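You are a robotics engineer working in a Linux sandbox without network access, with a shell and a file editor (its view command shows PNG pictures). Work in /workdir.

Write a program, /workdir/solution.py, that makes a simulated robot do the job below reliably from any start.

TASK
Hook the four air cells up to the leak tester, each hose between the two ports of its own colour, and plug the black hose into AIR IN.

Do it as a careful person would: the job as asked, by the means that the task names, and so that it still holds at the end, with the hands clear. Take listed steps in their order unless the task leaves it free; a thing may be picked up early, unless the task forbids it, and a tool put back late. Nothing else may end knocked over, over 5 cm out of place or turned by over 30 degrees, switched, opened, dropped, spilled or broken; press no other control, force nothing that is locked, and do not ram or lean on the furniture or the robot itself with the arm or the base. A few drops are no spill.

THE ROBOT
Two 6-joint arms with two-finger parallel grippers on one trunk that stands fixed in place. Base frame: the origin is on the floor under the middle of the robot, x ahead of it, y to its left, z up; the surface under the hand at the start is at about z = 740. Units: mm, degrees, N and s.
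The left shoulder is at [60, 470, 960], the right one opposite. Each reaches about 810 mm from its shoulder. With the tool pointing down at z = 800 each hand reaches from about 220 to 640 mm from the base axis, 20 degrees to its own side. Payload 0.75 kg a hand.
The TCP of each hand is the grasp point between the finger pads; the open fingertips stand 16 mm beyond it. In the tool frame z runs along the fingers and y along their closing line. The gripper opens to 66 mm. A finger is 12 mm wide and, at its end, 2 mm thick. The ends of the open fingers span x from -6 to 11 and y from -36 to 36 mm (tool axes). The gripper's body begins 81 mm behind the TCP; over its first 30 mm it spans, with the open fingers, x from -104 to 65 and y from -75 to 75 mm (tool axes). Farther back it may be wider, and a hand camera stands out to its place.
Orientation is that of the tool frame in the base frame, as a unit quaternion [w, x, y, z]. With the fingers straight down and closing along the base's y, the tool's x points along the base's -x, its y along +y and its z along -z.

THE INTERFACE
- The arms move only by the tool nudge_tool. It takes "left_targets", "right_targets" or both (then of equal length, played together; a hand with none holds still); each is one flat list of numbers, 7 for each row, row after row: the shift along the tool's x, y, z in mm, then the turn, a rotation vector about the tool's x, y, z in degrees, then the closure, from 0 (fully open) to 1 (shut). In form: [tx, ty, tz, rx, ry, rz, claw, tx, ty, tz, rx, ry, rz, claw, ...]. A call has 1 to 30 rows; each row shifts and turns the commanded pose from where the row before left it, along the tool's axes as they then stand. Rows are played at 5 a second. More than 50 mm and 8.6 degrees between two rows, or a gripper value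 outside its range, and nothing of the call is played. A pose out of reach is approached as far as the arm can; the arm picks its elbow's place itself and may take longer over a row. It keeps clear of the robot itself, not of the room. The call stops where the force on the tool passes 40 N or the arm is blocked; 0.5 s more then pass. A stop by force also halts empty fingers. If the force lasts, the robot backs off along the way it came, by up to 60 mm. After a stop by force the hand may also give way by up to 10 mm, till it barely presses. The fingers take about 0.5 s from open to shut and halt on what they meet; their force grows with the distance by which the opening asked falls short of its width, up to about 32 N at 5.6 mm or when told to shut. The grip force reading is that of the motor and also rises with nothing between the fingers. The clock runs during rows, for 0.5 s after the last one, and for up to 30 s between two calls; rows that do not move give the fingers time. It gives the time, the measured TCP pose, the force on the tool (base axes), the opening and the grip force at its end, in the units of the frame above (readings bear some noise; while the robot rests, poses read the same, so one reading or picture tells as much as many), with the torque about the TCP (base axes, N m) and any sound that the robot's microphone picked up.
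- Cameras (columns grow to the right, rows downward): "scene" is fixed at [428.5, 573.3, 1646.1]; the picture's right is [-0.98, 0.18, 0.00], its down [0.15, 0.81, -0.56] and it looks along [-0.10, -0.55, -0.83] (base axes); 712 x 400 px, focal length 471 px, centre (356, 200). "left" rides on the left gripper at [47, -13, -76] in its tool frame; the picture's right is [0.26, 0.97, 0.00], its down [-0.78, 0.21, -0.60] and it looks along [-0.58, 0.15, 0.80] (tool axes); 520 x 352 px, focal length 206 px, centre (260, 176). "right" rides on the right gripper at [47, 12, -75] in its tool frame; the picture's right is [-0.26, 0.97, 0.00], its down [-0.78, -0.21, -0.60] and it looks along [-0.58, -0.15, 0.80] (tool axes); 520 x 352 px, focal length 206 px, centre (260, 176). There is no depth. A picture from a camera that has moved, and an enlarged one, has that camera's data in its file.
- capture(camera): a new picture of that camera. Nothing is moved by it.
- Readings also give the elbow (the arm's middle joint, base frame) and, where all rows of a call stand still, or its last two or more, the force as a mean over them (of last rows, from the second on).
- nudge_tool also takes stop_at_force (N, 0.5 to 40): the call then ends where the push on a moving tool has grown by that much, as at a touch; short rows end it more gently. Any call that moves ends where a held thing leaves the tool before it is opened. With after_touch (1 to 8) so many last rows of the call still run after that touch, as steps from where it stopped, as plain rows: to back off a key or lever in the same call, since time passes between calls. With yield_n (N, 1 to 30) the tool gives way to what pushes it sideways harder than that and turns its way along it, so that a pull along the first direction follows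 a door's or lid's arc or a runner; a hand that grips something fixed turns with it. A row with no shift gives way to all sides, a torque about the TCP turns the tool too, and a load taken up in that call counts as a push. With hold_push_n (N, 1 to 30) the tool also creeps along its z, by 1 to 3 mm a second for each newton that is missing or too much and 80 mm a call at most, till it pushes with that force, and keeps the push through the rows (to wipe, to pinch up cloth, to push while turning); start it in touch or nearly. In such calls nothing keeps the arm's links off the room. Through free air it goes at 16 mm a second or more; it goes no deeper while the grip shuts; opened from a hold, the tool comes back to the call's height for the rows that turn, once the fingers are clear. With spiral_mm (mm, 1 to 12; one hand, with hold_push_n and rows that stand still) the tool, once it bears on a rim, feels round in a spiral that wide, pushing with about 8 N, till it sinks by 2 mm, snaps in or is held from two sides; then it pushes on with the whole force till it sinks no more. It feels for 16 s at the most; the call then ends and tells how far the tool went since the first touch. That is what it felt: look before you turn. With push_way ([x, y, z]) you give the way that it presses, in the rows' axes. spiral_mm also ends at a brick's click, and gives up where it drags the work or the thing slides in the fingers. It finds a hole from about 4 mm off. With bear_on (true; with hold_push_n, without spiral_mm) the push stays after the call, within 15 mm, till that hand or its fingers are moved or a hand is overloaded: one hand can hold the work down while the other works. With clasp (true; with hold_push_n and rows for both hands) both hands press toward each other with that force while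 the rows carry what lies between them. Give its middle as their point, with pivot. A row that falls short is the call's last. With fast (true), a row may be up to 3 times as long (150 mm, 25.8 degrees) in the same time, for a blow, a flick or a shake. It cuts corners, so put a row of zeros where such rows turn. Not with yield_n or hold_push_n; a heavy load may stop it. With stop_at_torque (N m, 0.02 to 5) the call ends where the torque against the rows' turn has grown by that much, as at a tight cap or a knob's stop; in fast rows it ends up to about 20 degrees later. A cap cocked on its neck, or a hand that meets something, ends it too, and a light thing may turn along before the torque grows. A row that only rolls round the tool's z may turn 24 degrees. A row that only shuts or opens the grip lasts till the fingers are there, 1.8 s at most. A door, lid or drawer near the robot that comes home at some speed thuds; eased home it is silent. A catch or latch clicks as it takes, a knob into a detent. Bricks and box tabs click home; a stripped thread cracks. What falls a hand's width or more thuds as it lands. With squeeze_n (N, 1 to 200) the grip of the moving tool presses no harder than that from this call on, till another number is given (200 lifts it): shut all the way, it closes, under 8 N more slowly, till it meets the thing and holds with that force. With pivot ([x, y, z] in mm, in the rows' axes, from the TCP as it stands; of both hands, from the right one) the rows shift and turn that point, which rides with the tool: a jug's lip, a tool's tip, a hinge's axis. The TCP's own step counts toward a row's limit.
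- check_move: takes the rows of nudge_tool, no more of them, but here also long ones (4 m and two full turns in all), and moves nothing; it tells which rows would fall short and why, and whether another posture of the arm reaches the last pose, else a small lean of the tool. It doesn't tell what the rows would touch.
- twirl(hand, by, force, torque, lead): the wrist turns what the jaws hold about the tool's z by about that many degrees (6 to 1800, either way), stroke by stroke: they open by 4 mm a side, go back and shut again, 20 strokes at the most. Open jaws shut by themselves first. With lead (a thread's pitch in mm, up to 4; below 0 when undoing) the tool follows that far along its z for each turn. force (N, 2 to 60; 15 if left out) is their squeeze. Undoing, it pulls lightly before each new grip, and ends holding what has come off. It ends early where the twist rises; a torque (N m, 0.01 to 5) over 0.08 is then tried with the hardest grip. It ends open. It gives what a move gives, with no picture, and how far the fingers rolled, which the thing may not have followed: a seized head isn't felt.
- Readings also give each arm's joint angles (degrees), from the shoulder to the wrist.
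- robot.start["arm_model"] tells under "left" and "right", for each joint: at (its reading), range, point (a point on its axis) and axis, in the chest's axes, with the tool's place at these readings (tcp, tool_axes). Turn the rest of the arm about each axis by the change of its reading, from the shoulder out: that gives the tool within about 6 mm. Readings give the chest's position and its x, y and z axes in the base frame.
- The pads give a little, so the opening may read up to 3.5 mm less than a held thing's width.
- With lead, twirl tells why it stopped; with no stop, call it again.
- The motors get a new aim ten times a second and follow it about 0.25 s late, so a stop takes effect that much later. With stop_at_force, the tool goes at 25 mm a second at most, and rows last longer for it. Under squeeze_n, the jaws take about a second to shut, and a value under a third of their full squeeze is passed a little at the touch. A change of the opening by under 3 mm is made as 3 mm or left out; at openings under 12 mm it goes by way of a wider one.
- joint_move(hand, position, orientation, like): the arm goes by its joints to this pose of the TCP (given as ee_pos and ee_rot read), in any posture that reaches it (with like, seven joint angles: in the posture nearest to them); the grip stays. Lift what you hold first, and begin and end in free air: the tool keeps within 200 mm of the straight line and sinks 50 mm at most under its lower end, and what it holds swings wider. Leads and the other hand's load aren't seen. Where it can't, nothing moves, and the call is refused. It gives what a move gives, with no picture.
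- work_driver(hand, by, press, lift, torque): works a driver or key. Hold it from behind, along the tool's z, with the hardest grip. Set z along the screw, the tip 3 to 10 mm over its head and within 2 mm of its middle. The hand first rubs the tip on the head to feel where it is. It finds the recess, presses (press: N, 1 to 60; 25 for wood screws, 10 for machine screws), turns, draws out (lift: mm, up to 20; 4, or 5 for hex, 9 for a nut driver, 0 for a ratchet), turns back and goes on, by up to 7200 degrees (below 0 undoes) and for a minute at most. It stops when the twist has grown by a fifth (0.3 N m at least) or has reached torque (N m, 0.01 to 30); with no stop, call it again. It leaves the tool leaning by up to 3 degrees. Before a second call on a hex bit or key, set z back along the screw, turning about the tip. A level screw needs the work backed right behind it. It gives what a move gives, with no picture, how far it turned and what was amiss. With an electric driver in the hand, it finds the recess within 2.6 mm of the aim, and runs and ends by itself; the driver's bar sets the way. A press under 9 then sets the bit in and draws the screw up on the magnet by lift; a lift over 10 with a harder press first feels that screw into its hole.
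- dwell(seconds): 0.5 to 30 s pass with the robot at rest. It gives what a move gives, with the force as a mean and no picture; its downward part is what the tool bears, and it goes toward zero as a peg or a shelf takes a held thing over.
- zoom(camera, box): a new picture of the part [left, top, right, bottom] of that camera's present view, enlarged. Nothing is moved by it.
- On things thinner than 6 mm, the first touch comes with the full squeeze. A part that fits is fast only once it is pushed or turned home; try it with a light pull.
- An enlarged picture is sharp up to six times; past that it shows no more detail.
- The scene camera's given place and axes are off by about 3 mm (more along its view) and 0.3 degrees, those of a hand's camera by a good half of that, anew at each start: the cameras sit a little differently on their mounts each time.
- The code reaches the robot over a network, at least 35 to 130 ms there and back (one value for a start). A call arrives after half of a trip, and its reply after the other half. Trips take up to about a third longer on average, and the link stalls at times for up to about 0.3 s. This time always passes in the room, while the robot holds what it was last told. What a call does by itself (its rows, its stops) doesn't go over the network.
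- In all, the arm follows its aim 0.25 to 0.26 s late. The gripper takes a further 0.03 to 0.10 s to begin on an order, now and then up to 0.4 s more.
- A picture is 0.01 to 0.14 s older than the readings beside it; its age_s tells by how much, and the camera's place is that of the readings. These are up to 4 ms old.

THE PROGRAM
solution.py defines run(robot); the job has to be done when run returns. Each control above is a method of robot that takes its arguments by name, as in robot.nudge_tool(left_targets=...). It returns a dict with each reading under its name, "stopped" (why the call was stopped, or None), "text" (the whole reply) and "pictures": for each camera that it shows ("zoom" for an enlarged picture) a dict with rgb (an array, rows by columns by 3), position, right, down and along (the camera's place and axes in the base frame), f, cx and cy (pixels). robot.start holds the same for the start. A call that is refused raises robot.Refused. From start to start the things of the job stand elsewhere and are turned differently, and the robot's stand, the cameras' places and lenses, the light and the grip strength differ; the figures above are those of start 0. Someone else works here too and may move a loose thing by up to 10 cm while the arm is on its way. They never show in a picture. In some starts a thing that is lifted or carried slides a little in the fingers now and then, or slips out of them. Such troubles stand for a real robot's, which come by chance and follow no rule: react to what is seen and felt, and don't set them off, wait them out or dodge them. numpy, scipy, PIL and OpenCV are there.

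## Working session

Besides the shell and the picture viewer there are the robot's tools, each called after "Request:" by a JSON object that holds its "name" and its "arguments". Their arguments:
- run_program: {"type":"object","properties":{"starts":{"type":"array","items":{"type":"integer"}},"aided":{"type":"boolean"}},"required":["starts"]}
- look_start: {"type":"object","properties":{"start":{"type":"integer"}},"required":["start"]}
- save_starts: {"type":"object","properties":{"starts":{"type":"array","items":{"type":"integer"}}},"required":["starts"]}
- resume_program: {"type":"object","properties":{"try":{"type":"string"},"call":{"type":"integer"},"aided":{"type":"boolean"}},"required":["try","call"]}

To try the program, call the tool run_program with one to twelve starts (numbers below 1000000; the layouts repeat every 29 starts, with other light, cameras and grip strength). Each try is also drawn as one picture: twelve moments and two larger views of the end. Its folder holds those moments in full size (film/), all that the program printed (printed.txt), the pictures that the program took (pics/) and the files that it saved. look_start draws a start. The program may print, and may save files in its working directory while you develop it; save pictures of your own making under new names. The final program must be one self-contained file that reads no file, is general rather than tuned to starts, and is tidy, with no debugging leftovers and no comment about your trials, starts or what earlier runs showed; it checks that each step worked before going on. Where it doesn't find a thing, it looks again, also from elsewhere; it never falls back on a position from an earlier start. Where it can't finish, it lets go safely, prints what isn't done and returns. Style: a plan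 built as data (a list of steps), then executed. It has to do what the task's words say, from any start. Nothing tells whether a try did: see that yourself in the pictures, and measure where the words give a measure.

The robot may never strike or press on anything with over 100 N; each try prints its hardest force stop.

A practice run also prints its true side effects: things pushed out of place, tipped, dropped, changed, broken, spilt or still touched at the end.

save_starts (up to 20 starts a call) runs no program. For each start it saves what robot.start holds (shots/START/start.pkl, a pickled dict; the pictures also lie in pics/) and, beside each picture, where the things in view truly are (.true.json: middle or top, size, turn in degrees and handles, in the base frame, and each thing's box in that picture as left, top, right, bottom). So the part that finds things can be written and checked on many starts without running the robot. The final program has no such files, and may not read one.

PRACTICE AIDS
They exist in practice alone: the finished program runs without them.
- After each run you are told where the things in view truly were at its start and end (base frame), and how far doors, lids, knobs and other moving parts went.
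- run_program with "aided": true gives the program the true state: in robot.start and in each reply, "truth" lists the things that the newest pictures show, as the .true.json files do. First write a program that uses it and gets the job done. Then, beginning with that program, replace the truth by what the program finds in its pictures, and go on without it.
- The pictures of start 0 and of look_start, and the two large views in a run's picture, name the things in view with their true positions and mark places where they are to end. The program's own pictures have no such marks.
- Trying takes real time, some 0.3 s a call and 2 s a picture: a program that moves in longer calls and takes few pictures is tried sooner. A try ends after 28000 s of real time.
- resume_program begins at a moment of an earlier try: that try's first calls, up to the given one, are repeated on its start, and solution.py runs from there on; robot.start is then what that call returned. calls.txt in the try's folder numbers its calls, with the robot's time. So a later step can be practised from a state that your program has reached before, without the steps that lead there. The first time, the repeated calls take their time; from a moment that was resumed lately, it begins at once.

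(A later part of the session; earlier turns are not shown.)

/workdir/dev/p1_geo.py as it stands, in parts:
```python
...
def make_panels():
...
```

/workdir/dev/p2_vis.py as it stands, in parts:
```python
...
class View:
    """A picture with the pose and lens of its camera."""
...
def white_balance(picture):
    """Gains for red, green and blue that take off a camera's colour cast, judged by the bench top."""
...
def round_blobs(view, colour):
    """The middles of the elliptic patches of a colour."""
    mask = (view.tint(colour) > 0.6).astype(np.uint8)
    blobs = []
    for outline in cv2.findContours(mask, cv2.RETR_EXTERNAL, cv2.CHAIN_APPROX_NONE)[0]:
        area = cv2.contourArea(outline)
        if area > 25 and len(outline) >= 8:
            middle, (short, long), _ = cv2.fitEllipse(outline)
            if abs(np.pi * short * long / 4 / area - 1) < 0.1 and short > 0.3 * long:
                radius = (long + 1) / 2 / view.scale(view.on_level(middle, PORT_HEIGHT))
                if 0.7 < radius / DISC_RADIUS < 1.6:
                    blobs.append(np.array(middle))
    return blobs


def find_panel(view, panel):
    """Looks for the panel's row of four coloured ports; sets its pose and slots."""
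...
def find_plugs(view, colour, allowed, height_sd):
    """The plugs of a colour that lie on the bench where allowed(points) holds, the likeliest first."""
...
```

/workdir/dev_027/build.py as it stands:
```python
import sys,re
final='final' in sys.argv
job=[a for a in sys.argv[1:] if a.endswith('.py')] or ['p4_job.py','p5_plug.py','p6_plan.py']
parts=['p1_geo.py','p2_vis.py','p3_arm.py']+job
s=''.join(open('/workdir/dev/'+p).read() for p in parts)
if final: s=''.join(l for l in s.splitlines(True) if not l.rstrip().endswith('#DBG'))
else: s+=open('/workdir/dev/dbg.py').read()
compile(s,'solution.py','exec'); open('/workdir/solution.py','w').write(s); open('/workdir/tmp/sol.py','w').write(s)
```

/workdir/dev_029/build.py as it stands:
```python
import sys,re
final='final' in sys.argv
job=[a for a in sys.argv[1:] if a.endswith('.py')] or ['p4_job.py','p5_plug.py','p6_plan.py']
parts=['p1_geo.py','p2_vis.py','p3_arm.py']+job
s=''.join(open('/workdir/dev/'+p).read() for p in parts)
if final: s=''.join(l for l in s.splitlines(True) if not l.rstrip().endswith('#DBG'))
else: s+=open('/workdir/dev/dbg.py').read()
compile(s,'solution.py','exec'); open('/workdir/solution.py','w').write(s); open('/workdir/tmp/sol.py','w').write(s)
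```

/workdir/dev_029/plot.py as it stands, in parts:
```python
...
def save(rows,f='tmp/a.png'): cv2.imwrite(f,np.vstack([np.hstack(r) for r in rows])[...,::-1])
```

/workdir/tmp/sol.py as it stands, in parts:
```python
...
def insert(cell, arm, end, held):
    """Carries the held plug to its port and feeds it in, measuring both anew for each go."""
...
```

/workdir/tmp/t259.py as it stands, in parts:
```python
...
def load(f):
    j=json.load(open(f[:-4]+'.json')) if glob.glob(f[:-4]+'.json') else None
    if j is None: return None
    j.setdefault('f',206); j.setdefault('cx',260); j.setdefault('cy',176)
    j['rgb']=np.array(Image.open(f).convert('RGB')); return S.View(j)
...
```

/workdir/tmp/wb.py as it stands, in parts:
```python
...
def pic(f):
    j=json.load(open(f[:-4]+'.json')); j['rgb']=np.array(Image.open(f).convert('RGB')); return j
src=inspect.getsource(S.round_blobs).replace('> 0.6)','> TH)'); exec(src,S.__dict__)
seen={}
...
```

View /workdir/tmp/two.png

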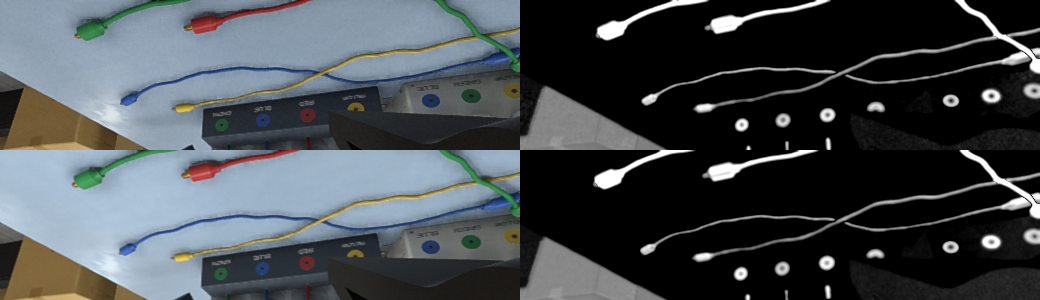

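```bash
cd /workdir; sed -i 's/mask = (view.tint(colour) > 0.6).astype(np.uint8)/mask = (view.tint(colour) > 0.5).astype(np.uint8)/' dev/p2_vis.py; python3 dev/build.py final; sed -i "s/replace('> 0.6)'/replace('> 0.5)'/" tmp/wb.py; python3 - <<'E'
import sys,glob,numpy as np
sys.path.insert(0,'tmp')
from wb import *
S.TH=0.5; bad=[]
for n,d in seen.items():
    for cam,k in (('left',0),('right',1)):
        fs=sorted(f for f in glob.glob(d+'/pics/*_%s.png'%cam) if '/000_' not in f)
        if fs and not S.find_panel(S.View(pic(fs[0]),S.white_balance(pic(d+'/pics/000_%s.png'%cam))),S.make_panels()[k]): bad.append((n,cam))
print('first look fails',bad)
tot=np.zeros(2,int)
for n in ('256','221','176','251','215','261','165','242','206','218','252','139'):
    d=seen[n]; g=S.white_balance(pic(d+'/pics/000_scene.png'))
    fs=[f for f in sorted(glob.glob(d+'/pics/*_zoom.png')) if os.path.exists(f[:-4]+'.json') and json.load(open(f[:-4]+'.json'))['position'][2]>1300][:8]
    row=[]
    for gains in (1.0,g):
        row.append([len(S.find_plugs(S.View(pic(f),gains),c,lambda p:(p[:,0]>180)&(p[:,0]<560)&(abs(p[:,1]+150)<600),0.5)) for f in (fs[0],fs[-1]) for c in S.COLOURS])
    print(n,g.round(2),*row)
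E
```

```text
first look fails [('160', 'right'), ('247', 'right')]
256 [0.91 1.   1.12] [1, 1, 1, 1, 1, 1, 1, 1] [1, 1, 1, 1, 1, 1, 1, 1]
221 [0.91 1.   1.08] [1, 1, 1, 1, 1, 1, 1, 1] [1, 1, 1, 1, 1, 1, 1, 1]
176 [0.93 1.   1.09] [1, 1, 1, 1, 1, 1, 1, 1] [1, 1, 1, 1, 1, 1, 1, 1]
251 [0.93 1.   1.08] [1, 1, 1, 1, 1, 1, 1, 1] [1, 1, 1, 1, 1, 1, 1, 1]
215 [1.09 1.   0.94] [1, 1, 1, 1, 1, 1, 1, 1] [1, 1, 1, 1, 1, 1, 1, 1]
261 [1.06 1.   0.93] [1, 1, 1, 1, 1, 1, 1, 1] [1, 1, 1, 1, 1, 1, 1, 1]
165 [1.1  1.   0.96] [1, 1, 1, 1, 1, 1, 1, 1] [1, 1, 1, 1, 1, 1, 1, 1]
242 [0.94 1.   1.01] [1, 1, 1, 1, 1, 1, 1, 1] [1, 1, 1, 1, 1, 1, 1, 1]
206 [0.93 1.   1.04] [1, 1, 1, 1, 1, 1, 1, 1] [1, 1, 1, 1, 1, 1, 1, 1]
218 [0.99 1.   1.03] [1, 1, 1, 1, 1, 1, 1, 1] [1, 1, 1, 1, 1, 1, 1, 1]
252 [1.03 1.   0.98] [1, 1, 1, 1, 1, 1, 1, 1] [1, 1, 1, 1, 1, 1, 1, 1]
139 [1.06 1.   0.94] [1, 1, 1, 1, 1, 1, 1, 1] [1, 1, 1, 1, 1, 1, 1, 1]
```

```bash
cd /workdir; python3 tmp/lint.py; cp solution.py final_031.py; md5sum solution.py
```

```text
undefined set()
unused ['_', '__init__', '__matmul__', '__str__', 'run']
long lines [] 1674
cc7a0a01e7d9bd40ec1693f94cf494eb  solution.py
```

Request:
{"name": "run_program", "arguments": {"starts": [259]}}

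```text
start 259: the program ran to its end; ended at 590 s after 517 calls; force stops 0; side effects: none; picture: runs/031_start259/film.png
truly, at the start (base frame, mm): green hose middle [309.0, -115.0, 743.0]; green hose plug middle [310.0, 204.0, 748.0], turned 2.0 degrees; green hose plug middle [304.0, -433.0, 748.0], turned -4.0 degrees; red hose middle [355.0, -69.0, 743.0]; red hose plug middle [366.0, 249.0, 748.0], turned 11.0 degrees; red hose plug middle [341.0, -388.0, 748.0], turned -11.0 degrees; blue hose middle [375.0, -156.0, 743.0]; blue hose plug middle [374.0, 162.0, 748.0], turned 1.0 degrees; blue hose plug middle [370.0, -475.0, 748.0], turned -2.0 degrees; yellow hose middle [490.0, -158.0, 743.0]; yellow hose plug middle [481.0, 161.0, 748.0], turned 8.0 degrees; yellow hose plug middle [514.0, -474.0, 748.0], turned 12.0 degrees; black hose middle [374.0, 348.0, 746.0]; black hose plug middle [418.0, 305.0, 748.0], turned 69.0 degrees
truly, at the end (base frame, mm): green hose middle [377.0, -163.0, 760.0]; green hose plug middle [503.0, 47.0, 785.0], turned -83.0 degrees; green hose plug middle [503.0, -381.0, 785.0], turned -90.0 degrees; red hose middle [364.0, -20.0, 759.0]; red hose plug middle [502.0, 163.0, 785.0], turned 87.0 degrees; red hose plug middle [503.0, -213.0, 785.0], turned -87.0 degrees; blue hose middle [365.0, -113.0, 757.0]; blue hose plug middle [503.0, -11.0, 785.0], turned -88.0 degrees; blue hose plug middle [503.0, -297.0, 785.0], turned -14.0 degrees; yellow hose middle [350.0, -32.0, 756.0]; yellow hose plug middle [503.0, 105.0, 785.0], turned 30.0 degrees; yellow hose plug middle [502.0, -129.0, 784.0], turned 71.0 degrees; black hose middle [411.0, 279.0, 759.0]; black hose plug middle [503.0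, 221.0, 785.0], turned 92.0 degrees
```

Request:
{"name": "run_program", "arguments": {"starts": [262,264,267,269,270,272,275,276,277,279,282,289]}}

```text
start 262: the program ran to its end; ended at 658 s after 581 calls; force stops 2, the hardest at 40 N; side effects: none; picture: runs/032_start262/film.png
truly, at the start (base frame, mm): green hose middle [358.0, -68.0, 744.0]; green hose plug middle [433.0, 237.0, 748.0], turned 159.0 degrees; green hose plug middle [357.0, -380.0, 748.0], turned 7.0 degrees; red hose middle [394.0, -73.0, 744.0]; red hose plug middle [264.0, 186.0, 712.0], turned -91.0 degrees; red hose plug middle [378.0, -376.0, 748.0], turned 162.0 degrees; blue hose middle [485.0, -192.0, 744.0]; blue hose plug middle [533.0, 118.0, 748.0], turned -179.0 degrees; blue hose plug middle [448.0, -505.0, 748.0], turned 179.0 degrees; yellow hose middle [491.0, -114.0, 743.0]; yellow hose plug middle [455.0, 200.0, 748.0], turned 5.0 degrees; yellow hose plug middle [530.0, -426.0, 748.0], turned -11.0 degrees; black hose middle [427.0, 327.0, 746.0]; black hose plug middle [478.0, 269.0, 748.0], turned 56.0 degrees
truly, at the end (base frame, mm): green hose middle [430.0, -164.0, 759.0]; green hose plug middle [553.0, 47.0, 785.0], turned -49.0 degrees; green hose plug middle [553.0, -381.0, 785.0], turned -90.0 degrees; red hose middle [416.0, -18.0, 758.0]; red hose plug middle [553.0, 163.0, 785.0], turned 87.0 degrees; red hose plug middle [553.0, -213.0, 785.0], turned -87.0 degrees; blue hose middle [419.0, -114.0, 758.0]; blue hose plug middle [552.0, -11.0, 785.0], turned -87.0 degrees; blue hose plug middle [553.0, -297.0, 785.0], turned -85.0 degrees; yellow hose middle [399.0, -16.0, 756.0]; yellow hose plug middle [553.0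, 105.0, 785.0], turned 86.0 degrees; yellow hose plug middle [553.0, -129.0, 785.0], turned -85.0 degrees; black hose middle [461.0, 279.0, 757.0]; black hose plug middle [552.0, 221.0, 785.0], turned 86.0 degrees

start 264: the program ran to its end; ended at 634 s after 559 calls; force stops 3, the hardest at 40 N; side effects: none; picture: runs/032_start264/film.png
truly, at the start (base frame, mm): green hose middle [473.0, -216.0, 743.0]; green hose plug middle [531.0, 95.0, 748.0], turned -13.0 degrees; green hose plug middle [441.0, -531.0, 748.0], turned -13.0 degrees; red hose middle [363.0, -86.0, 743.0]; red hose plug middle [333.0, 231.0, 748.0], turned 22.0 degrees; red hose plug middle [403.0, -401.0, 748.0], turned 118.0 degrees; blue hose middle [404.0, -160.0, 743.0]; blue hose plug middle [432.0, 158.0, 748.0], turned -3.0 degrees; blue hose plug middle [371.0, -476.0, 748.0], turned -9.0 degrees; yellow hose middle [503.0, -111.0, 744.0]; yellow hose plug middle [505.0, 204.0, 748.0], turned -14.0 degrees; yellow hose plug middle [521.0, -427.0, 748.0], turned -2.0 degrees; black hose middle [428.0, 338.0, 746.0]; black hose plug middle [483.0, 298.0, 748.0], turned 69.0 degrees
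truly, at the end (base frame, mm): green hose middle [453.0, -156.0, 770.0]; green hose plug middle [552.0, 47.0, 785.0], turned -88.0 degrees; green hose plug middle [552.0, -381.0, 785.0], turned -83.0 degrees; red hose middle [415.0, -32.0, 759.0]; red hose plug middle [553.0, 163.0, 785.0], turned 87.0 degrees; red hose plug middle [553.0, -213.0, 785.0], turned -90.0 degrees; blue hose middle [410.0, -118.0, 762.0]; blue hose plug middle [552.0, -11.0, 785.0], turned -90.0 degrees; blue hose plug middle [553.0, -297.0, 785.0], turned 51.0 degrees; yellow hose middle [414.0, -49.0, 759.0]; yellow hose plug middle [553.0, 105.0, 785.0], turned -80.0 degrees; yellow hose plug middle [552.0, -129.0, 785.0], turned 89.0 degrees; black hose middle [462.0, 277.0, 758.0]; black hose plug middle [553.0, 221.0, 785.0], turned 90.0 degrees

start 267: the program ran to its end; ended at 706 s after 580 calls; force stops 2, the hardest at 40 N; side effects: none; picture: runs/032_start267/film.png
truly, at the start (base frame, mm): green hose middle [375.0, -340.0, 744.0]; green hose plug middle [311.0, -29.0, 748.0], turned 7.0 degrees; green hose plug middle [426.0, -655.0, 748.0], turned 9.0 degrees; red hose middle [343.0, -175.0, 743.0]; red hose plug middle [342.0, 140.0, 748.0], turned 155.0 degrees; red hose plug middle [345.0, -491.0, 748.0], turned -7.0 degrees; blue hose middle [446.0, -297.0, 744.0]; blue hose plug middle [342.0, -2.0, 748.0], turned -130.0 degrees; blue hose plug middle [487.0, -612.0, 748.0], turned -168.0 degrees; yellow hose middle [393.0, -189.0, 743.0]; yellow hose plug middle [397.0, 124.0, 748.0], turned -1.0 degrees; yellow hose plug middle [449.0, -498.0, 748.0], turned 8.0 degrees; black hose middle [384.0, 246.0, 746.0]; black hose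 plug middle [447.0, 207.0, 748.0], turned 57.0 degrees
truly, at the end (base frame, mm): green hose middle [380.0, -275.0, 768.0]; green hose plug middle [503.0, -53.0, 785.0], turned -85.0 degrees; green hose plug middle [502.0, -481.0, 785.0], turned 89.0 degrees; red hose middle [364.0, -122.0, 758.0]; red hose plug middle [503.0, 63.0, 785.0], turned 46.0 degrees; red hose plug middle [503.0, -313.0, 785.0], turned -89.0 degrees; blue hose middle [352.0, -238.0, 757.0]; blue hose plug middle [503.0, -111.0, 785.0], turned 86.0 degrees; blue hose plug middle [503.0, -397.0, 785.0], turned -90.0 degrees; yellow hose middle [352.0, -148.0, 758.0]; yellow hose plug middle [503.0, 5.0, 785.0], turned -73.0 degrees; yellow hose plug middle [503.0, -229.0, 785.0], turned -89.0 degrees; black hose middle [411.0, 177.0, 758.0]; black hose plug middle [503.0, 121.0, 785.0], turned -92.0 degrees

start 269: the program ran to its end; ended at 563 s after 506 calls; force stops 1, the hardest at 40 N; side effects: none; picture: runs/032_start269/film.png
truly, at the start (base frame, mm): green hose middle [290.0, -98.0, 743.0]; green hose plug middle [280.0, 220.0, 748.0], turned 4.0 degrees; green hose plug middle [296.0, -417.0, 748.0], turned -2.0 degrees; red hose middle [329.0, -19.0, 743.0]; red hose plug middle [302.0, 299.0, 748.0], turned 18.0 degrees; red hose plug middle [352.0, -336.0, 748.0], turned -4.0 degrees; blue hose middle [416.0, -159.0, 744.0]; blue hose plug middle [392.0, 156.0, 748.0], turned -1.0 degrees; blue hose plug middle [458.0, -472.0, 748.0], turned 2.0 degrees; yellow hose middle [436.0, -70.0, 743.0]; yellow hose plug middle [461.0, 248.0, 748.0], turned -3.0 degrees; yellow hose plug middle [406.0, -387.0, 748.0], turned -1.0 degrees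; black hose middle [395.0, 359.0, 746.0]; black hose plug middle [476.0, 307.0, 748.0], turned 48.0 degrees
truly, at the end (base frame, mm): green hose middle [378.0, -115.0, 757.0]; green hose plug middle [503.0, 97.0, 785.0], turned -85.0 degrees; green hose plug middle [503.0, -331.0, 785.0], turned -87.0 degrees; red hose middle [365.0, 29.0, 758.0]; red hose plug middle [503.0, 213.0, 785.0], turned 87.0 degrees; red hose plug middle [503.0, -163.0, 785.0], turned -89.0 degrees; blue hose middle [354.0, -81.0, 757.0]; blue hose plug middle [503.0, 39.0, 785.0], turned -88.0 degrees; blue hose plug middle [503.0, -247.0, 785.0], turned 89.0 degrees; yellow hose middle [363.0, -13.0, 758.0]; yellow hose plug middle [503.0, 155.0, 785.0], turned 87.0 degrees; yellow hose plug middle [503.0, -79.0, 785.0], turned -75.0 degrees; black hose middle [412.0, 328.0, 755.0]; black hose plug middle [503.0, 271.0, 785.0], turned 90.0 degrees

start 270: the program ran to its end; ended at 760 s after 640 calls; force stops 1, the hardest at 48 N; side effects: none; picture: runs/032_start270/film.png
truly, at the start (base frame, mm): green hose middle [309.0, -202.0, 743.0]; green hose plug middle [313.0, 107.0, 748.0], turned -18.0 degrees; green hose plug middle [357.0, -513.0, 748.0], turned -1.0 degrees; red hose middle [352.0, -111.0, 744.0]; red hose plug middle [342.0, 207.0, 748.0], turned 7.0 degrees; red hose plug middle [336.0, -427.0, 748.0], turned 37.0 degrees; blue hose middle [408.0, -198.0, 743.0]; blue hose plug middle [406.0, 121.0, 748.0], turned 2.0 degrees; blue hose plug middle [406.0, -516.0, 748.0], turned -1.0 degrees; yellow hose middle [492.0, -166.0, 743.0]; yellow hose plug middle [480.0, 153.0, 748.0], turned 5.0 degrees; yellow hose plug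 middle [500.0, -484.0, 748.0], turned -2.0 degrees; black hose middle [378.0, 326.0, 746.0]; black hose plug middle [431.0, 271.0, 748.0], turned 57.0 degrees
truly, at the end (base frame, mm): green hose middle [377.0, -162.0, 759.0]; green hose plug middle [502.0, 47.0, 785.0], turned -66.0 degrees; green hose plug middle [503.0, -381.0, 785.0], turned -88.0 degrees; red hose middle [364.0, -22.0, 759.0]; red hose plug middle [504.0, 163.0, 785.0], turned 88.0 degrees; red hose plug middle [502.0, -213.0, 785.0], turned -80.0 degrees; blue hose middle [376.0, -123.0, 772.0]; blue hose plug middle [503.0, -11.0, 785.0], turned -37.0 degrees; blue hose plug middle [503.0, -297.0, 785.0], turned -90.0 degrees; yellow hose middle [348.0, -39.0, 758.0]; yellow hose plug middle [503.0, 105.0, 785.0], turned -84.0 degrees; yellow hose plug middle [503.0, -130.0, 785.0], turned 87.0 degrees; black hose middle [411.0, 280.0, 756.0]; black hose plug middle [503.0, 221.0, 784.0], turned 82.0 degrees

start 272: the program ran to its end; ended at 700 s after 603 calls; force stops 4, the hardest at 40 N; side effects: none; picture: runs/032_start272/film.png
truly, at the start (base frame, mm): green hose middle [367.0, -222.0, 744.0]; green hose plug middle [415.0, 90.0, 748.0], turned 175.0 degrees; green hose plug middle [322.0, -536.0, 748.0], turned -116.0 degrees; red hose middle [312.0, -59.0, 743.0]; red hose plug middle [287.0, 258.0, 748.0], turned 20.0 degrees; red hose plug middle [312.0, -376.0, 748.0], turned -43.0 degrees; blue hose middle [488.0, -205.0, 743.0]; blue hose plug middle [501.0, 114.0, 748.0], turned -1.0 degrees; blue hose plug middle [471.0, -523.0, 748.0], turned -4.0 degrees; yellow hose middle [385.0, -88.0, 743.0]; yellow hose plug middle [350.0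, 226.0, 748.0], turned 6.0 degrees; yellow hose plug middle [425.0, -400.0, 748.0], turned -6.0 degrees; black hose middle [378.0, 325.0, 746.0]; black hose plug middle [431.0, 265.0, 748.0], turned 53.0 degrees
truly, at the end (base frame, mm): green hose middle [377.0, -165.0, 759.0]; green hose plug middle [503.0, 47.0, 785.0], turned 89.0 degrees; green hose plug middle [503.0, -381.0, 785.0], turned -90.0 degrees; red hose middle [366.0, -13.0, 758.0]; red hose plug middle [503.0, 163.0, 785.0], turned 85.0 degrees; red hose plug middle [503.0, -213.0, 785.0], turned -89.0 degrees; blue hose middle [366.0, -185.0, 758.0]; blue hose plug middle [503.0, -11.0, 785.0], turned 83.0 degrees; blue hose plug middle [503.0, -298.0, 784.0], turned -83.0 degrees; yellow hose middle [346.0, -17.0, 757.0]; yellow hose plug middle [503.0, 105.0, 785.0], turned -76.0 degrees; yellow hose plug middle [503.0, -129.0, 785.0], turned -94.0 degrees; black hose middle [411.0, 280.0, 756.0]; black hose plug middle [503.0, 221.0, 784.0], turned 85.0 degrees

start 275: the program ran to its end; ended at 731 s after 588 calls; force stops 1, the hardest at 40 N; side effects: none; picture: runs/032_start275/film.png
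truly, at the start (base frame, mm): green hose middle [441.0, -164.0, 743.0]; green hose plug middle [465.0, 154.0, 748.0], turned -1.0 degrees; green hose plug middle [413.0, -481.0, 748.0], turned -9.0 degrees; red hose middle [366.0, -33.0, 743.0]; red hose plug middle [339.0, 284.0, 748.0], turned 18.0 degrees; red hose plug middle [390.0, -351.0, 748.0], turned -4.0 degrees; blue hose middle [475.0, -70.0, 746.0]; blue hose plug middle [529.0, 234.0, 748.0], turned -176.0 degrees; blue hose plug middle [450.0, -378.0, 748.0], turned 178.0 degrees; yellow hose middle [480.0, -97.0, 743.0]; yellow hose plug middle [493.0, 219.0, 748.0], turned -13.0 degrees; yellow hose plug middle [478.0, -415.0, 748.0], turned -6.0 degrees; black hose middle [443.0, 359.0, 746.0]; black hose plug middle [522.0, 306.0, 748.0], turned 43.0 degrees
truly, at the end (base frame, mm): green hose middle [434.0, -102.0, 758.0]; green hose plug middle [553.0, 97.0, 785.0], turned 90.0 degrees; green hose plug middle [552.0, -330.0, 785.0], turned -90.0 degrees; red hose middle [415.0, 16.0, 758.0]; red hose plug middle [553.0, 213.0, 785.0], turned 86.0 degrees; red hose plug middle [553.0, -163.0, 785.0], turned -87.0 degrees; blue hose middle [429.0, -131.0, 756.0]; blue hose plug middle [553.0, 39.0, 785.0], turned 85.0 degrees; blue hose plug middle [553.0, -247.0, 785.0], turned -91.0 degrees; yellow hose middle [432.0, -27.0, 759.0]; yellow hose plug middle [553.0, 155.0, 785.0], turned 71.0 degrees; yellow hose plug middle [553.0, -79.0, 785.0], turned 91.0 degrees; black hose middle [462.0, 329.0, 755.0]; black hose plug middle [553.0, 271.0, 785.0], turned 89.0 degrees

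start 276: the program ran to its end; ended at 770 s after 632 calls; force stops 3, the hardest at 40 N; side effects: none; picture: runs/032_start276/film.png
truly, at the start (base frame, mm): green hose middle [407.0, -173.0, 747.0]; green hose plug middle [545.0, 105.0, 753.0], turned 164.0 degrees; green hose plug middle [371.0, -481.0, 748.0], turned -173.0 degrees; red hose middle [363.0, -26.0, 743.0]; red hose plug middle [334.0, 290.0, 748.0], turned 48.0 degrees; red hose plug middle [392.0, -340.0, 748.0], turned -71.0 degrees; blue hose middle [509.0, -234.0, 743.0]; blue hose plug middle [527.0, 73.0, 748.0], turned 14.0 degrees; blue hose plug middle [501.0, -544.0, 748.0], turned 16.0 degrees; yellow hose middle [508.0, -143.0, 744.0]; yellow hose plug middle [468.0, 171.0, 748.0], turned 6.0 degrees; yellow hose plug middle [545.0, -457.0, 748.0], turned 0.0 degrees; black hose middle [434.0, 336.0, 746.0]; black hose plug middle [498.0, 299.0, 748.0], turned 63.0 degrees
truly, at the end (base frame, mm): green hose middle [426.0, -166.0, 761.0]; green hose plug middle [553.0, 47.0, 785.0], turned -87.0 degrees; green hose plug middle [552.0, -381.0, 784.0], turned -76.0 degrees; red hose middle [420.0, -28.0, 759.0]; red hose plug middle [553.0, 163.0, 785.0], turned 85.0 degrees; red hose plug middle [553.0, -213.0, 785.0], turned -88.0 degrees; blue hose middle [402.0, -161.0, 757.0]; blue hose plug middle [553.0, -11.0, 785.0], turned 89.0 degrees; blue hose plug middle [553.0, -298.0, 785.0], turned -89.0 degrees; yellow hose middle [394.0, -23.0, 758.0]; yellow hose plug middle [552.0, 105.0, 785.0], turned -78.0 degrees; yellow hose plug middle [553.0, -129.0, 785.0], turned 89.0 degrees; black hose middle [462.0, 277.0, 756.0]; black hose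 plug middle [553.0, 221.0, 785.0], turned 85.0 degrees

start 277: the program ran to its end; ended at 564 s after 504 calls; force stops 0; side effects: none; picture: runs/032_start277/film.png
truly, at the start (base frame, mm): green hose middle [321.0, -178.0, 743.0]; green hose plug middle [306.0, 140.0, 748.0], turned 6.0 degrees; green hose plug middle [331.0, -496.0, 748.0], turned -2.0 degrees; red hose middle [403.0, -206.0, 743.0]; red hose plug middle [326.0, 103.0, 748.0], turned 31.0 degrees; red hose plug middle [457.0, -520.0, 748.0], turned 2.0 degrees; blue hose middle [389.0, -112.0, 744.0]; blue hose plug middle [387.0, 203.0, 748.0], turned -170.0 degrees; blue hose plug middle [397.0, -426.0, 748.0], turned -163.0 degrees; yellow hose middle [459.0, -105.0, 744.0]; yellow hose plug middle [484.0, 212.0, 748.0], turned 1.0 degrees; yellow hose plug middle [406.0, -415.0, 761.0], turned -142.0 degrees; black hose middle [397.0, 318.0, 746.0]; black hose plug middle [479.0, 288.0, 748.0], turned 57.0 degrees
truly, at the end (base frame, mm): green hose middle [379.0, -165.0, 759.0]; green hose plug middle [503.0, 47.0, 785.0], turned 88.0 degrees; green hose plug middle [503.0, -381.0, 785.0], turned -89.0 degrees; red hose middle [366.0, -17.0, 756.0]; red hose plug middle [503.0, 163.0, 785.0], turned 86.0 degrees; red hose plug middle [503.0, -213.0, 785.0], turned -77.0 degrees; blue hose middle [353.0, -134.0, 758.0]; blue hose plug middle [503.0, -11.0, 785.0], turned -88.0 degrees; blue hose plug middle [503.0, -297.0, 785.0], turned -81.0 degrees; yellow hose middle [359.0, -59.0, 760.0]; yellow hose plug middle [503.0, 105.0, 785.0], turned 89.0 degrees; yellow hose plug middle [503.0, -129.0, 785.0], turned 83.0 degrees; black hose middle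 [412.0, 278.0, 755.0]; black hose plug middle [504.0, 221.0, 785.0], turned 91.0 degrees

start 279: the program ran to its end; ended at 614 s after 532 calls; force stops 0; side effects: none; picture: runs/032_start279/film.png
truly, at the start (base frame, mm): green hose middle [327.0, -220.0, 745.0]; green hose plug middle [290.0, 95.0, 748.0], turned 3.0 degrees; green hose plug middle [365.0, -533.0, 748.0], turned -3.0 degrees; red hose middle [329.0, -169.0, 744.0]; red hose plug middle [352.0, 146.0, 748.0], turned 83.0 degrees; red hose plug middle [316.0, -484.0, 748.0], turned -180.0 degrees; blue hose middle [349.0, -124.0, 744.0]; blue hose plug middle [309.0, 192.0, 748.0], turned -175.0 degrees; blue hose plug middle [379.0, -441.0, 748.0], turned -177.0 degrees; yellow hose middle [455.0, -144.0, 743.0]; yellow hose plug middle [454.0, 175.0, 748.0], turned 3.0 degrees; yellow hose plug middle [453.0, -462.0, 748.0], turned -4.0 degrees; black hose middle [376.0, 332.0, 746.0]; black hose plug middle [424.0, 272.0, 748.0], turned 53.0 degrees
truly, at the end (base frame, mm): green hose middle [391.0, -149.0, 760.0]; green hose plug middle [503.0, 47.0, 785.0], turned -88.0 degrees; green hose plug middle [503.0, -381.0, 785.0], turned -91.0 degrees; red hose middle [368.0, -29.0, 757.0]; red hose plug middle [503.0, 163.0, 785.0], turned 87.0 degrees; red hose plug middle [503.0, -213.0, 785.0], turned -88.0 degrees; blue hose middle [355.0, -128.0, 758.0]; blue hose plug middle [503.0, -11.0, 785.0], turned -71.0 degrees; blue hose plug middle [502.0, -297.0, 785.0], turned -89.0 degrees; yellow hose middle [379.0, -67.0, 758.0]; yellow hose plug middle [503.0, 105.0, 785.0], turned -87.0 degrees; yellow hose plug middle [503.0, -129.0, 785.0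], turned -91.0 degrees; black hose middle [411.0, 279.0, 758.0]; black hose plug middle [503.0, 221.0, 785.0], turned 84.0 degrees

start 282: the program ran to its end; ended at 571 s after 500 calls; force stops 0; side effects: none; picture: runs/032_start282/film.png
truly, at the start (base frame, mm): green hose middle [303.0, -182.0, 745.0]; green hose plug middle [241.0, 126.0, 748.0], turned 19.0 degrees; green hose plug middle [311.0, -499.0, 748.0], turned 2.0 degrees; red hose middle [302.0, -33.0, 747.0]; red hose plug middle [279.0, 284.0, 748.0], turned 6.0 degrees; red hose plug middle [296.0, -350.0, 748.0], turned 10.0 degrees; blue hose middle [374.0, -42.0, 744.0]; blue hose plug middle [328.0, 272.0, 748.0], turned -177.0 degrees; blue hose plug middle [426.0, -356.0, 748.0], turned -170.0 degrees; yellow hose middle [356.0, -63.0, 743.0]; yellow hose plug middle [397.0, 237.0, 748.0], turned 160.0 degrees; yellow hose plug middle [377.0, -357.0, 748.0], turned 28.0 degrees; black hose middle [346.0, 372.0, 746.0]; black hose plug middle [428.0, 349.0, 748.0], turned 61.0 degrees
truly, at the end (base frame, mm): green hose middle [335.0, -117.0, 758.0]; green hose plug middle [452.0, 97.0, 785.0], turned -88.0 degrees; green hose plug middle [453.0, -331.0, 785.0], turned -84.0 degrees; red hose middle [330.0, 31.0, 758.0]; red hose plug middle [452.0, 213.0, 785.0], turned 89.0 degrees; red hose plug middle [453.0, -163.0, 785.0], turned -90.0 degrees; blue hose middle [315.0, -100.0, 757.0]; blue hose plug middle [453.0, 39.0, 785.0], turned 89.0 degrees; blue hose plug middle [453.0, -247.0, 785.0], turned -92.0 degrees; yellow hose middle [322.0, -21.0, 757.0]; yellow hose plug middle [453.0, 155.0, 785.0], turned 85.0 degrees; yellow hose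 plug middle [453.0, -79.0, 785.0], turned 109.0 degrees; black hose middle [362.0, 329.0, 755.0]; black hose plug middle [453.0, 271.0, 785.0], turned 90.0 degrees

start 289: the program ran to its end; ended at 725 s after 612 calls; force stops 3, the hardest at 40 N; side effects: none; picture: runs/032_start289/film.png
truly, at the start (base frame, mm): green hose middle [296.0, -158.0, 743.0]; green hose plug middle [297.0, 161.0, 748.0], turned 2.0 degrees; green hose plug middle [290.0, -476.0, 748.0], turned -4.0 degrees; red hose middle [463.0, -195.0, 743.0]; red hose plug middle [472.0, 123.0, 748.0], turned 12.0 degrees; red hose plug middle [451.0, -513.0, 748.0], turned -10.0 degrees; blue hose middle [370.0, -147.0, 743.0]; blue hose plug middle [360.0, 171.0, 748.0], turned 3.0 degrees; blue hose plug middle [376.0, -465.0, 748.0], turned 0.0 degrees; yellow hose middle [418.0, -75.0, 743.0]; yellow hose plug middle [390.0, 242.0, 748.0], turned 7.0 degrees; yellow hose plug middle [443.0, -393.0, 748.0], turned 1.0 degrees; black hose middle [383.0, 324.0, 746.0]; black hose plug middle [443.0, 257.0, 748.0], turned -76.0 degrees
truly, at the end (base frame, mm): green hose middle [379.0, -172.0, 760.0]; green hose plug middle [503.0, 47.0, 785.0], turned 87.0 degrees; green hose plug middle [503.0, -381.0, 785.0], turned -90.0 degrees; red hose middle [377.0, -48.0, 756.0]; red hose plug middle [503.0, 163.0, 785.0], turned 89.0 degrees; red hose plug middle [503.0, -214.0, 785.0], turned -86.0 degrees; blue hose middle [355.0, -127.0, 760.0]; blue hose plug middle [503.0, -11.0, 785.0], turned -88.0 degrees; blue hose plug middle [503.0, -297.0, 785.0], turned -99.0 degrees; yellow hose middle [344.0, -9.0, 757.0]; yellow hose plug middle [502.0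, 105.0, 785.0], turned -81.0 degrees; yellow hose plug middle [503.0, -129.0, 785.0], turned -4.0 degrees; black hose middle [411.0, 282.0, 757.0]; black hose plug middle [504.0, 221.0, 785.0], turned 89.0 degrees
```

```bash
cd /workdir; md5sum solution.py runs/03[12]_start*/solution.py | awk '{print $1}' | uniq -c; cat runs/03[12]_start*/printed.txt | wc -c; grep -nE "DBG|dbg|open\(|truth|pickle" solution.py | wc -l; python3 - <<'E'
from PIL import Image, ImageDraw
import glob
ds=sorted(glob.glob('/workdir/runs/032_start*'))
W=Image.new('RGB',(4*400,3*225))
for i,d in enumerate(ds):
    im=Image.open(sorted(glob.glob(d+'/film/*.png'))[-1]).convert('RGB').resize((400,225),Image.LANCZOS)
    ImageDraw.Draw(im).text((3,3),d[-3:],fill=(255,0,255)); W.paste(im,((i%4)*400,(i//4)*225))
W.save('/workdir/tmp/ends032.png')
E
```

```text
     14 cc7a0a01e7d9bd40ec1693f94cf494eb
0
0
```

View /workdir/tmp/ends032.png

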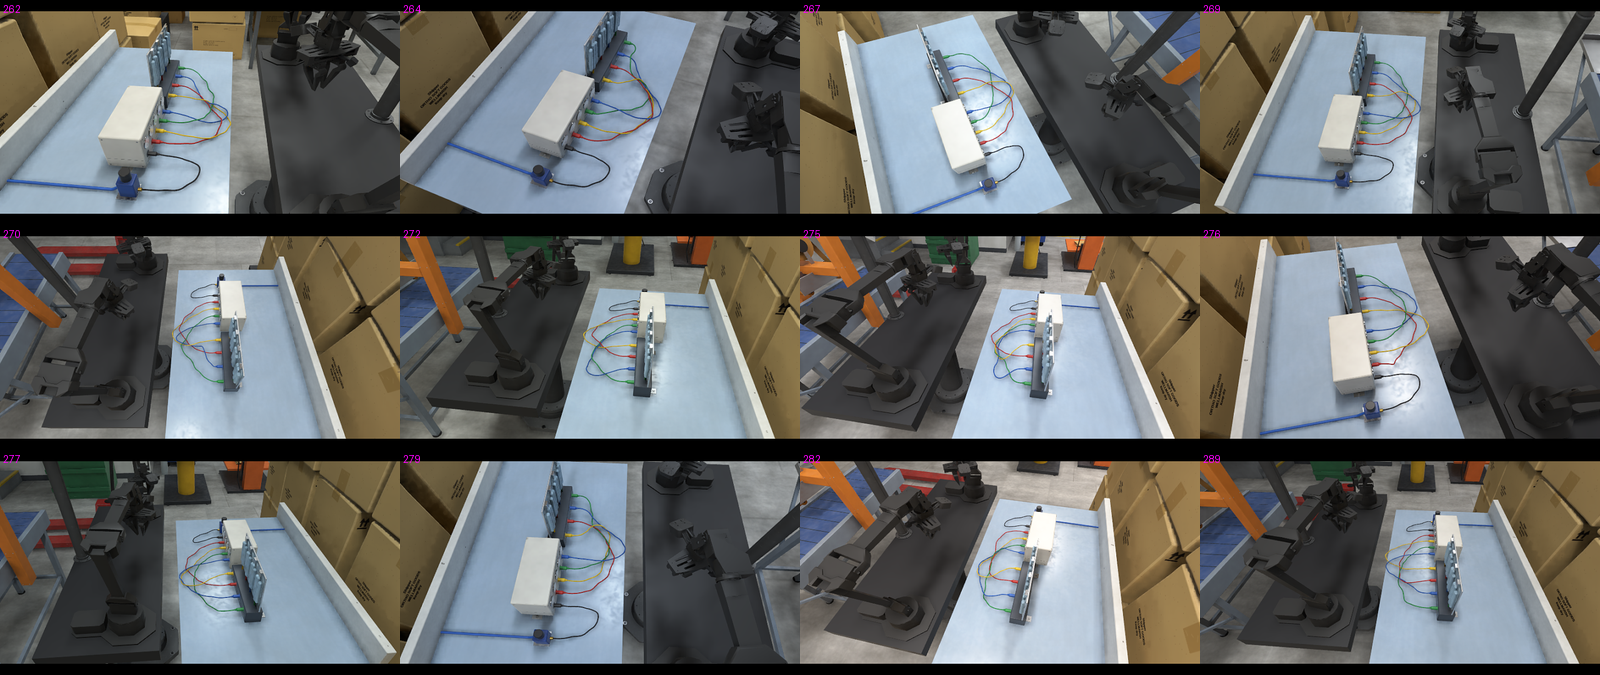

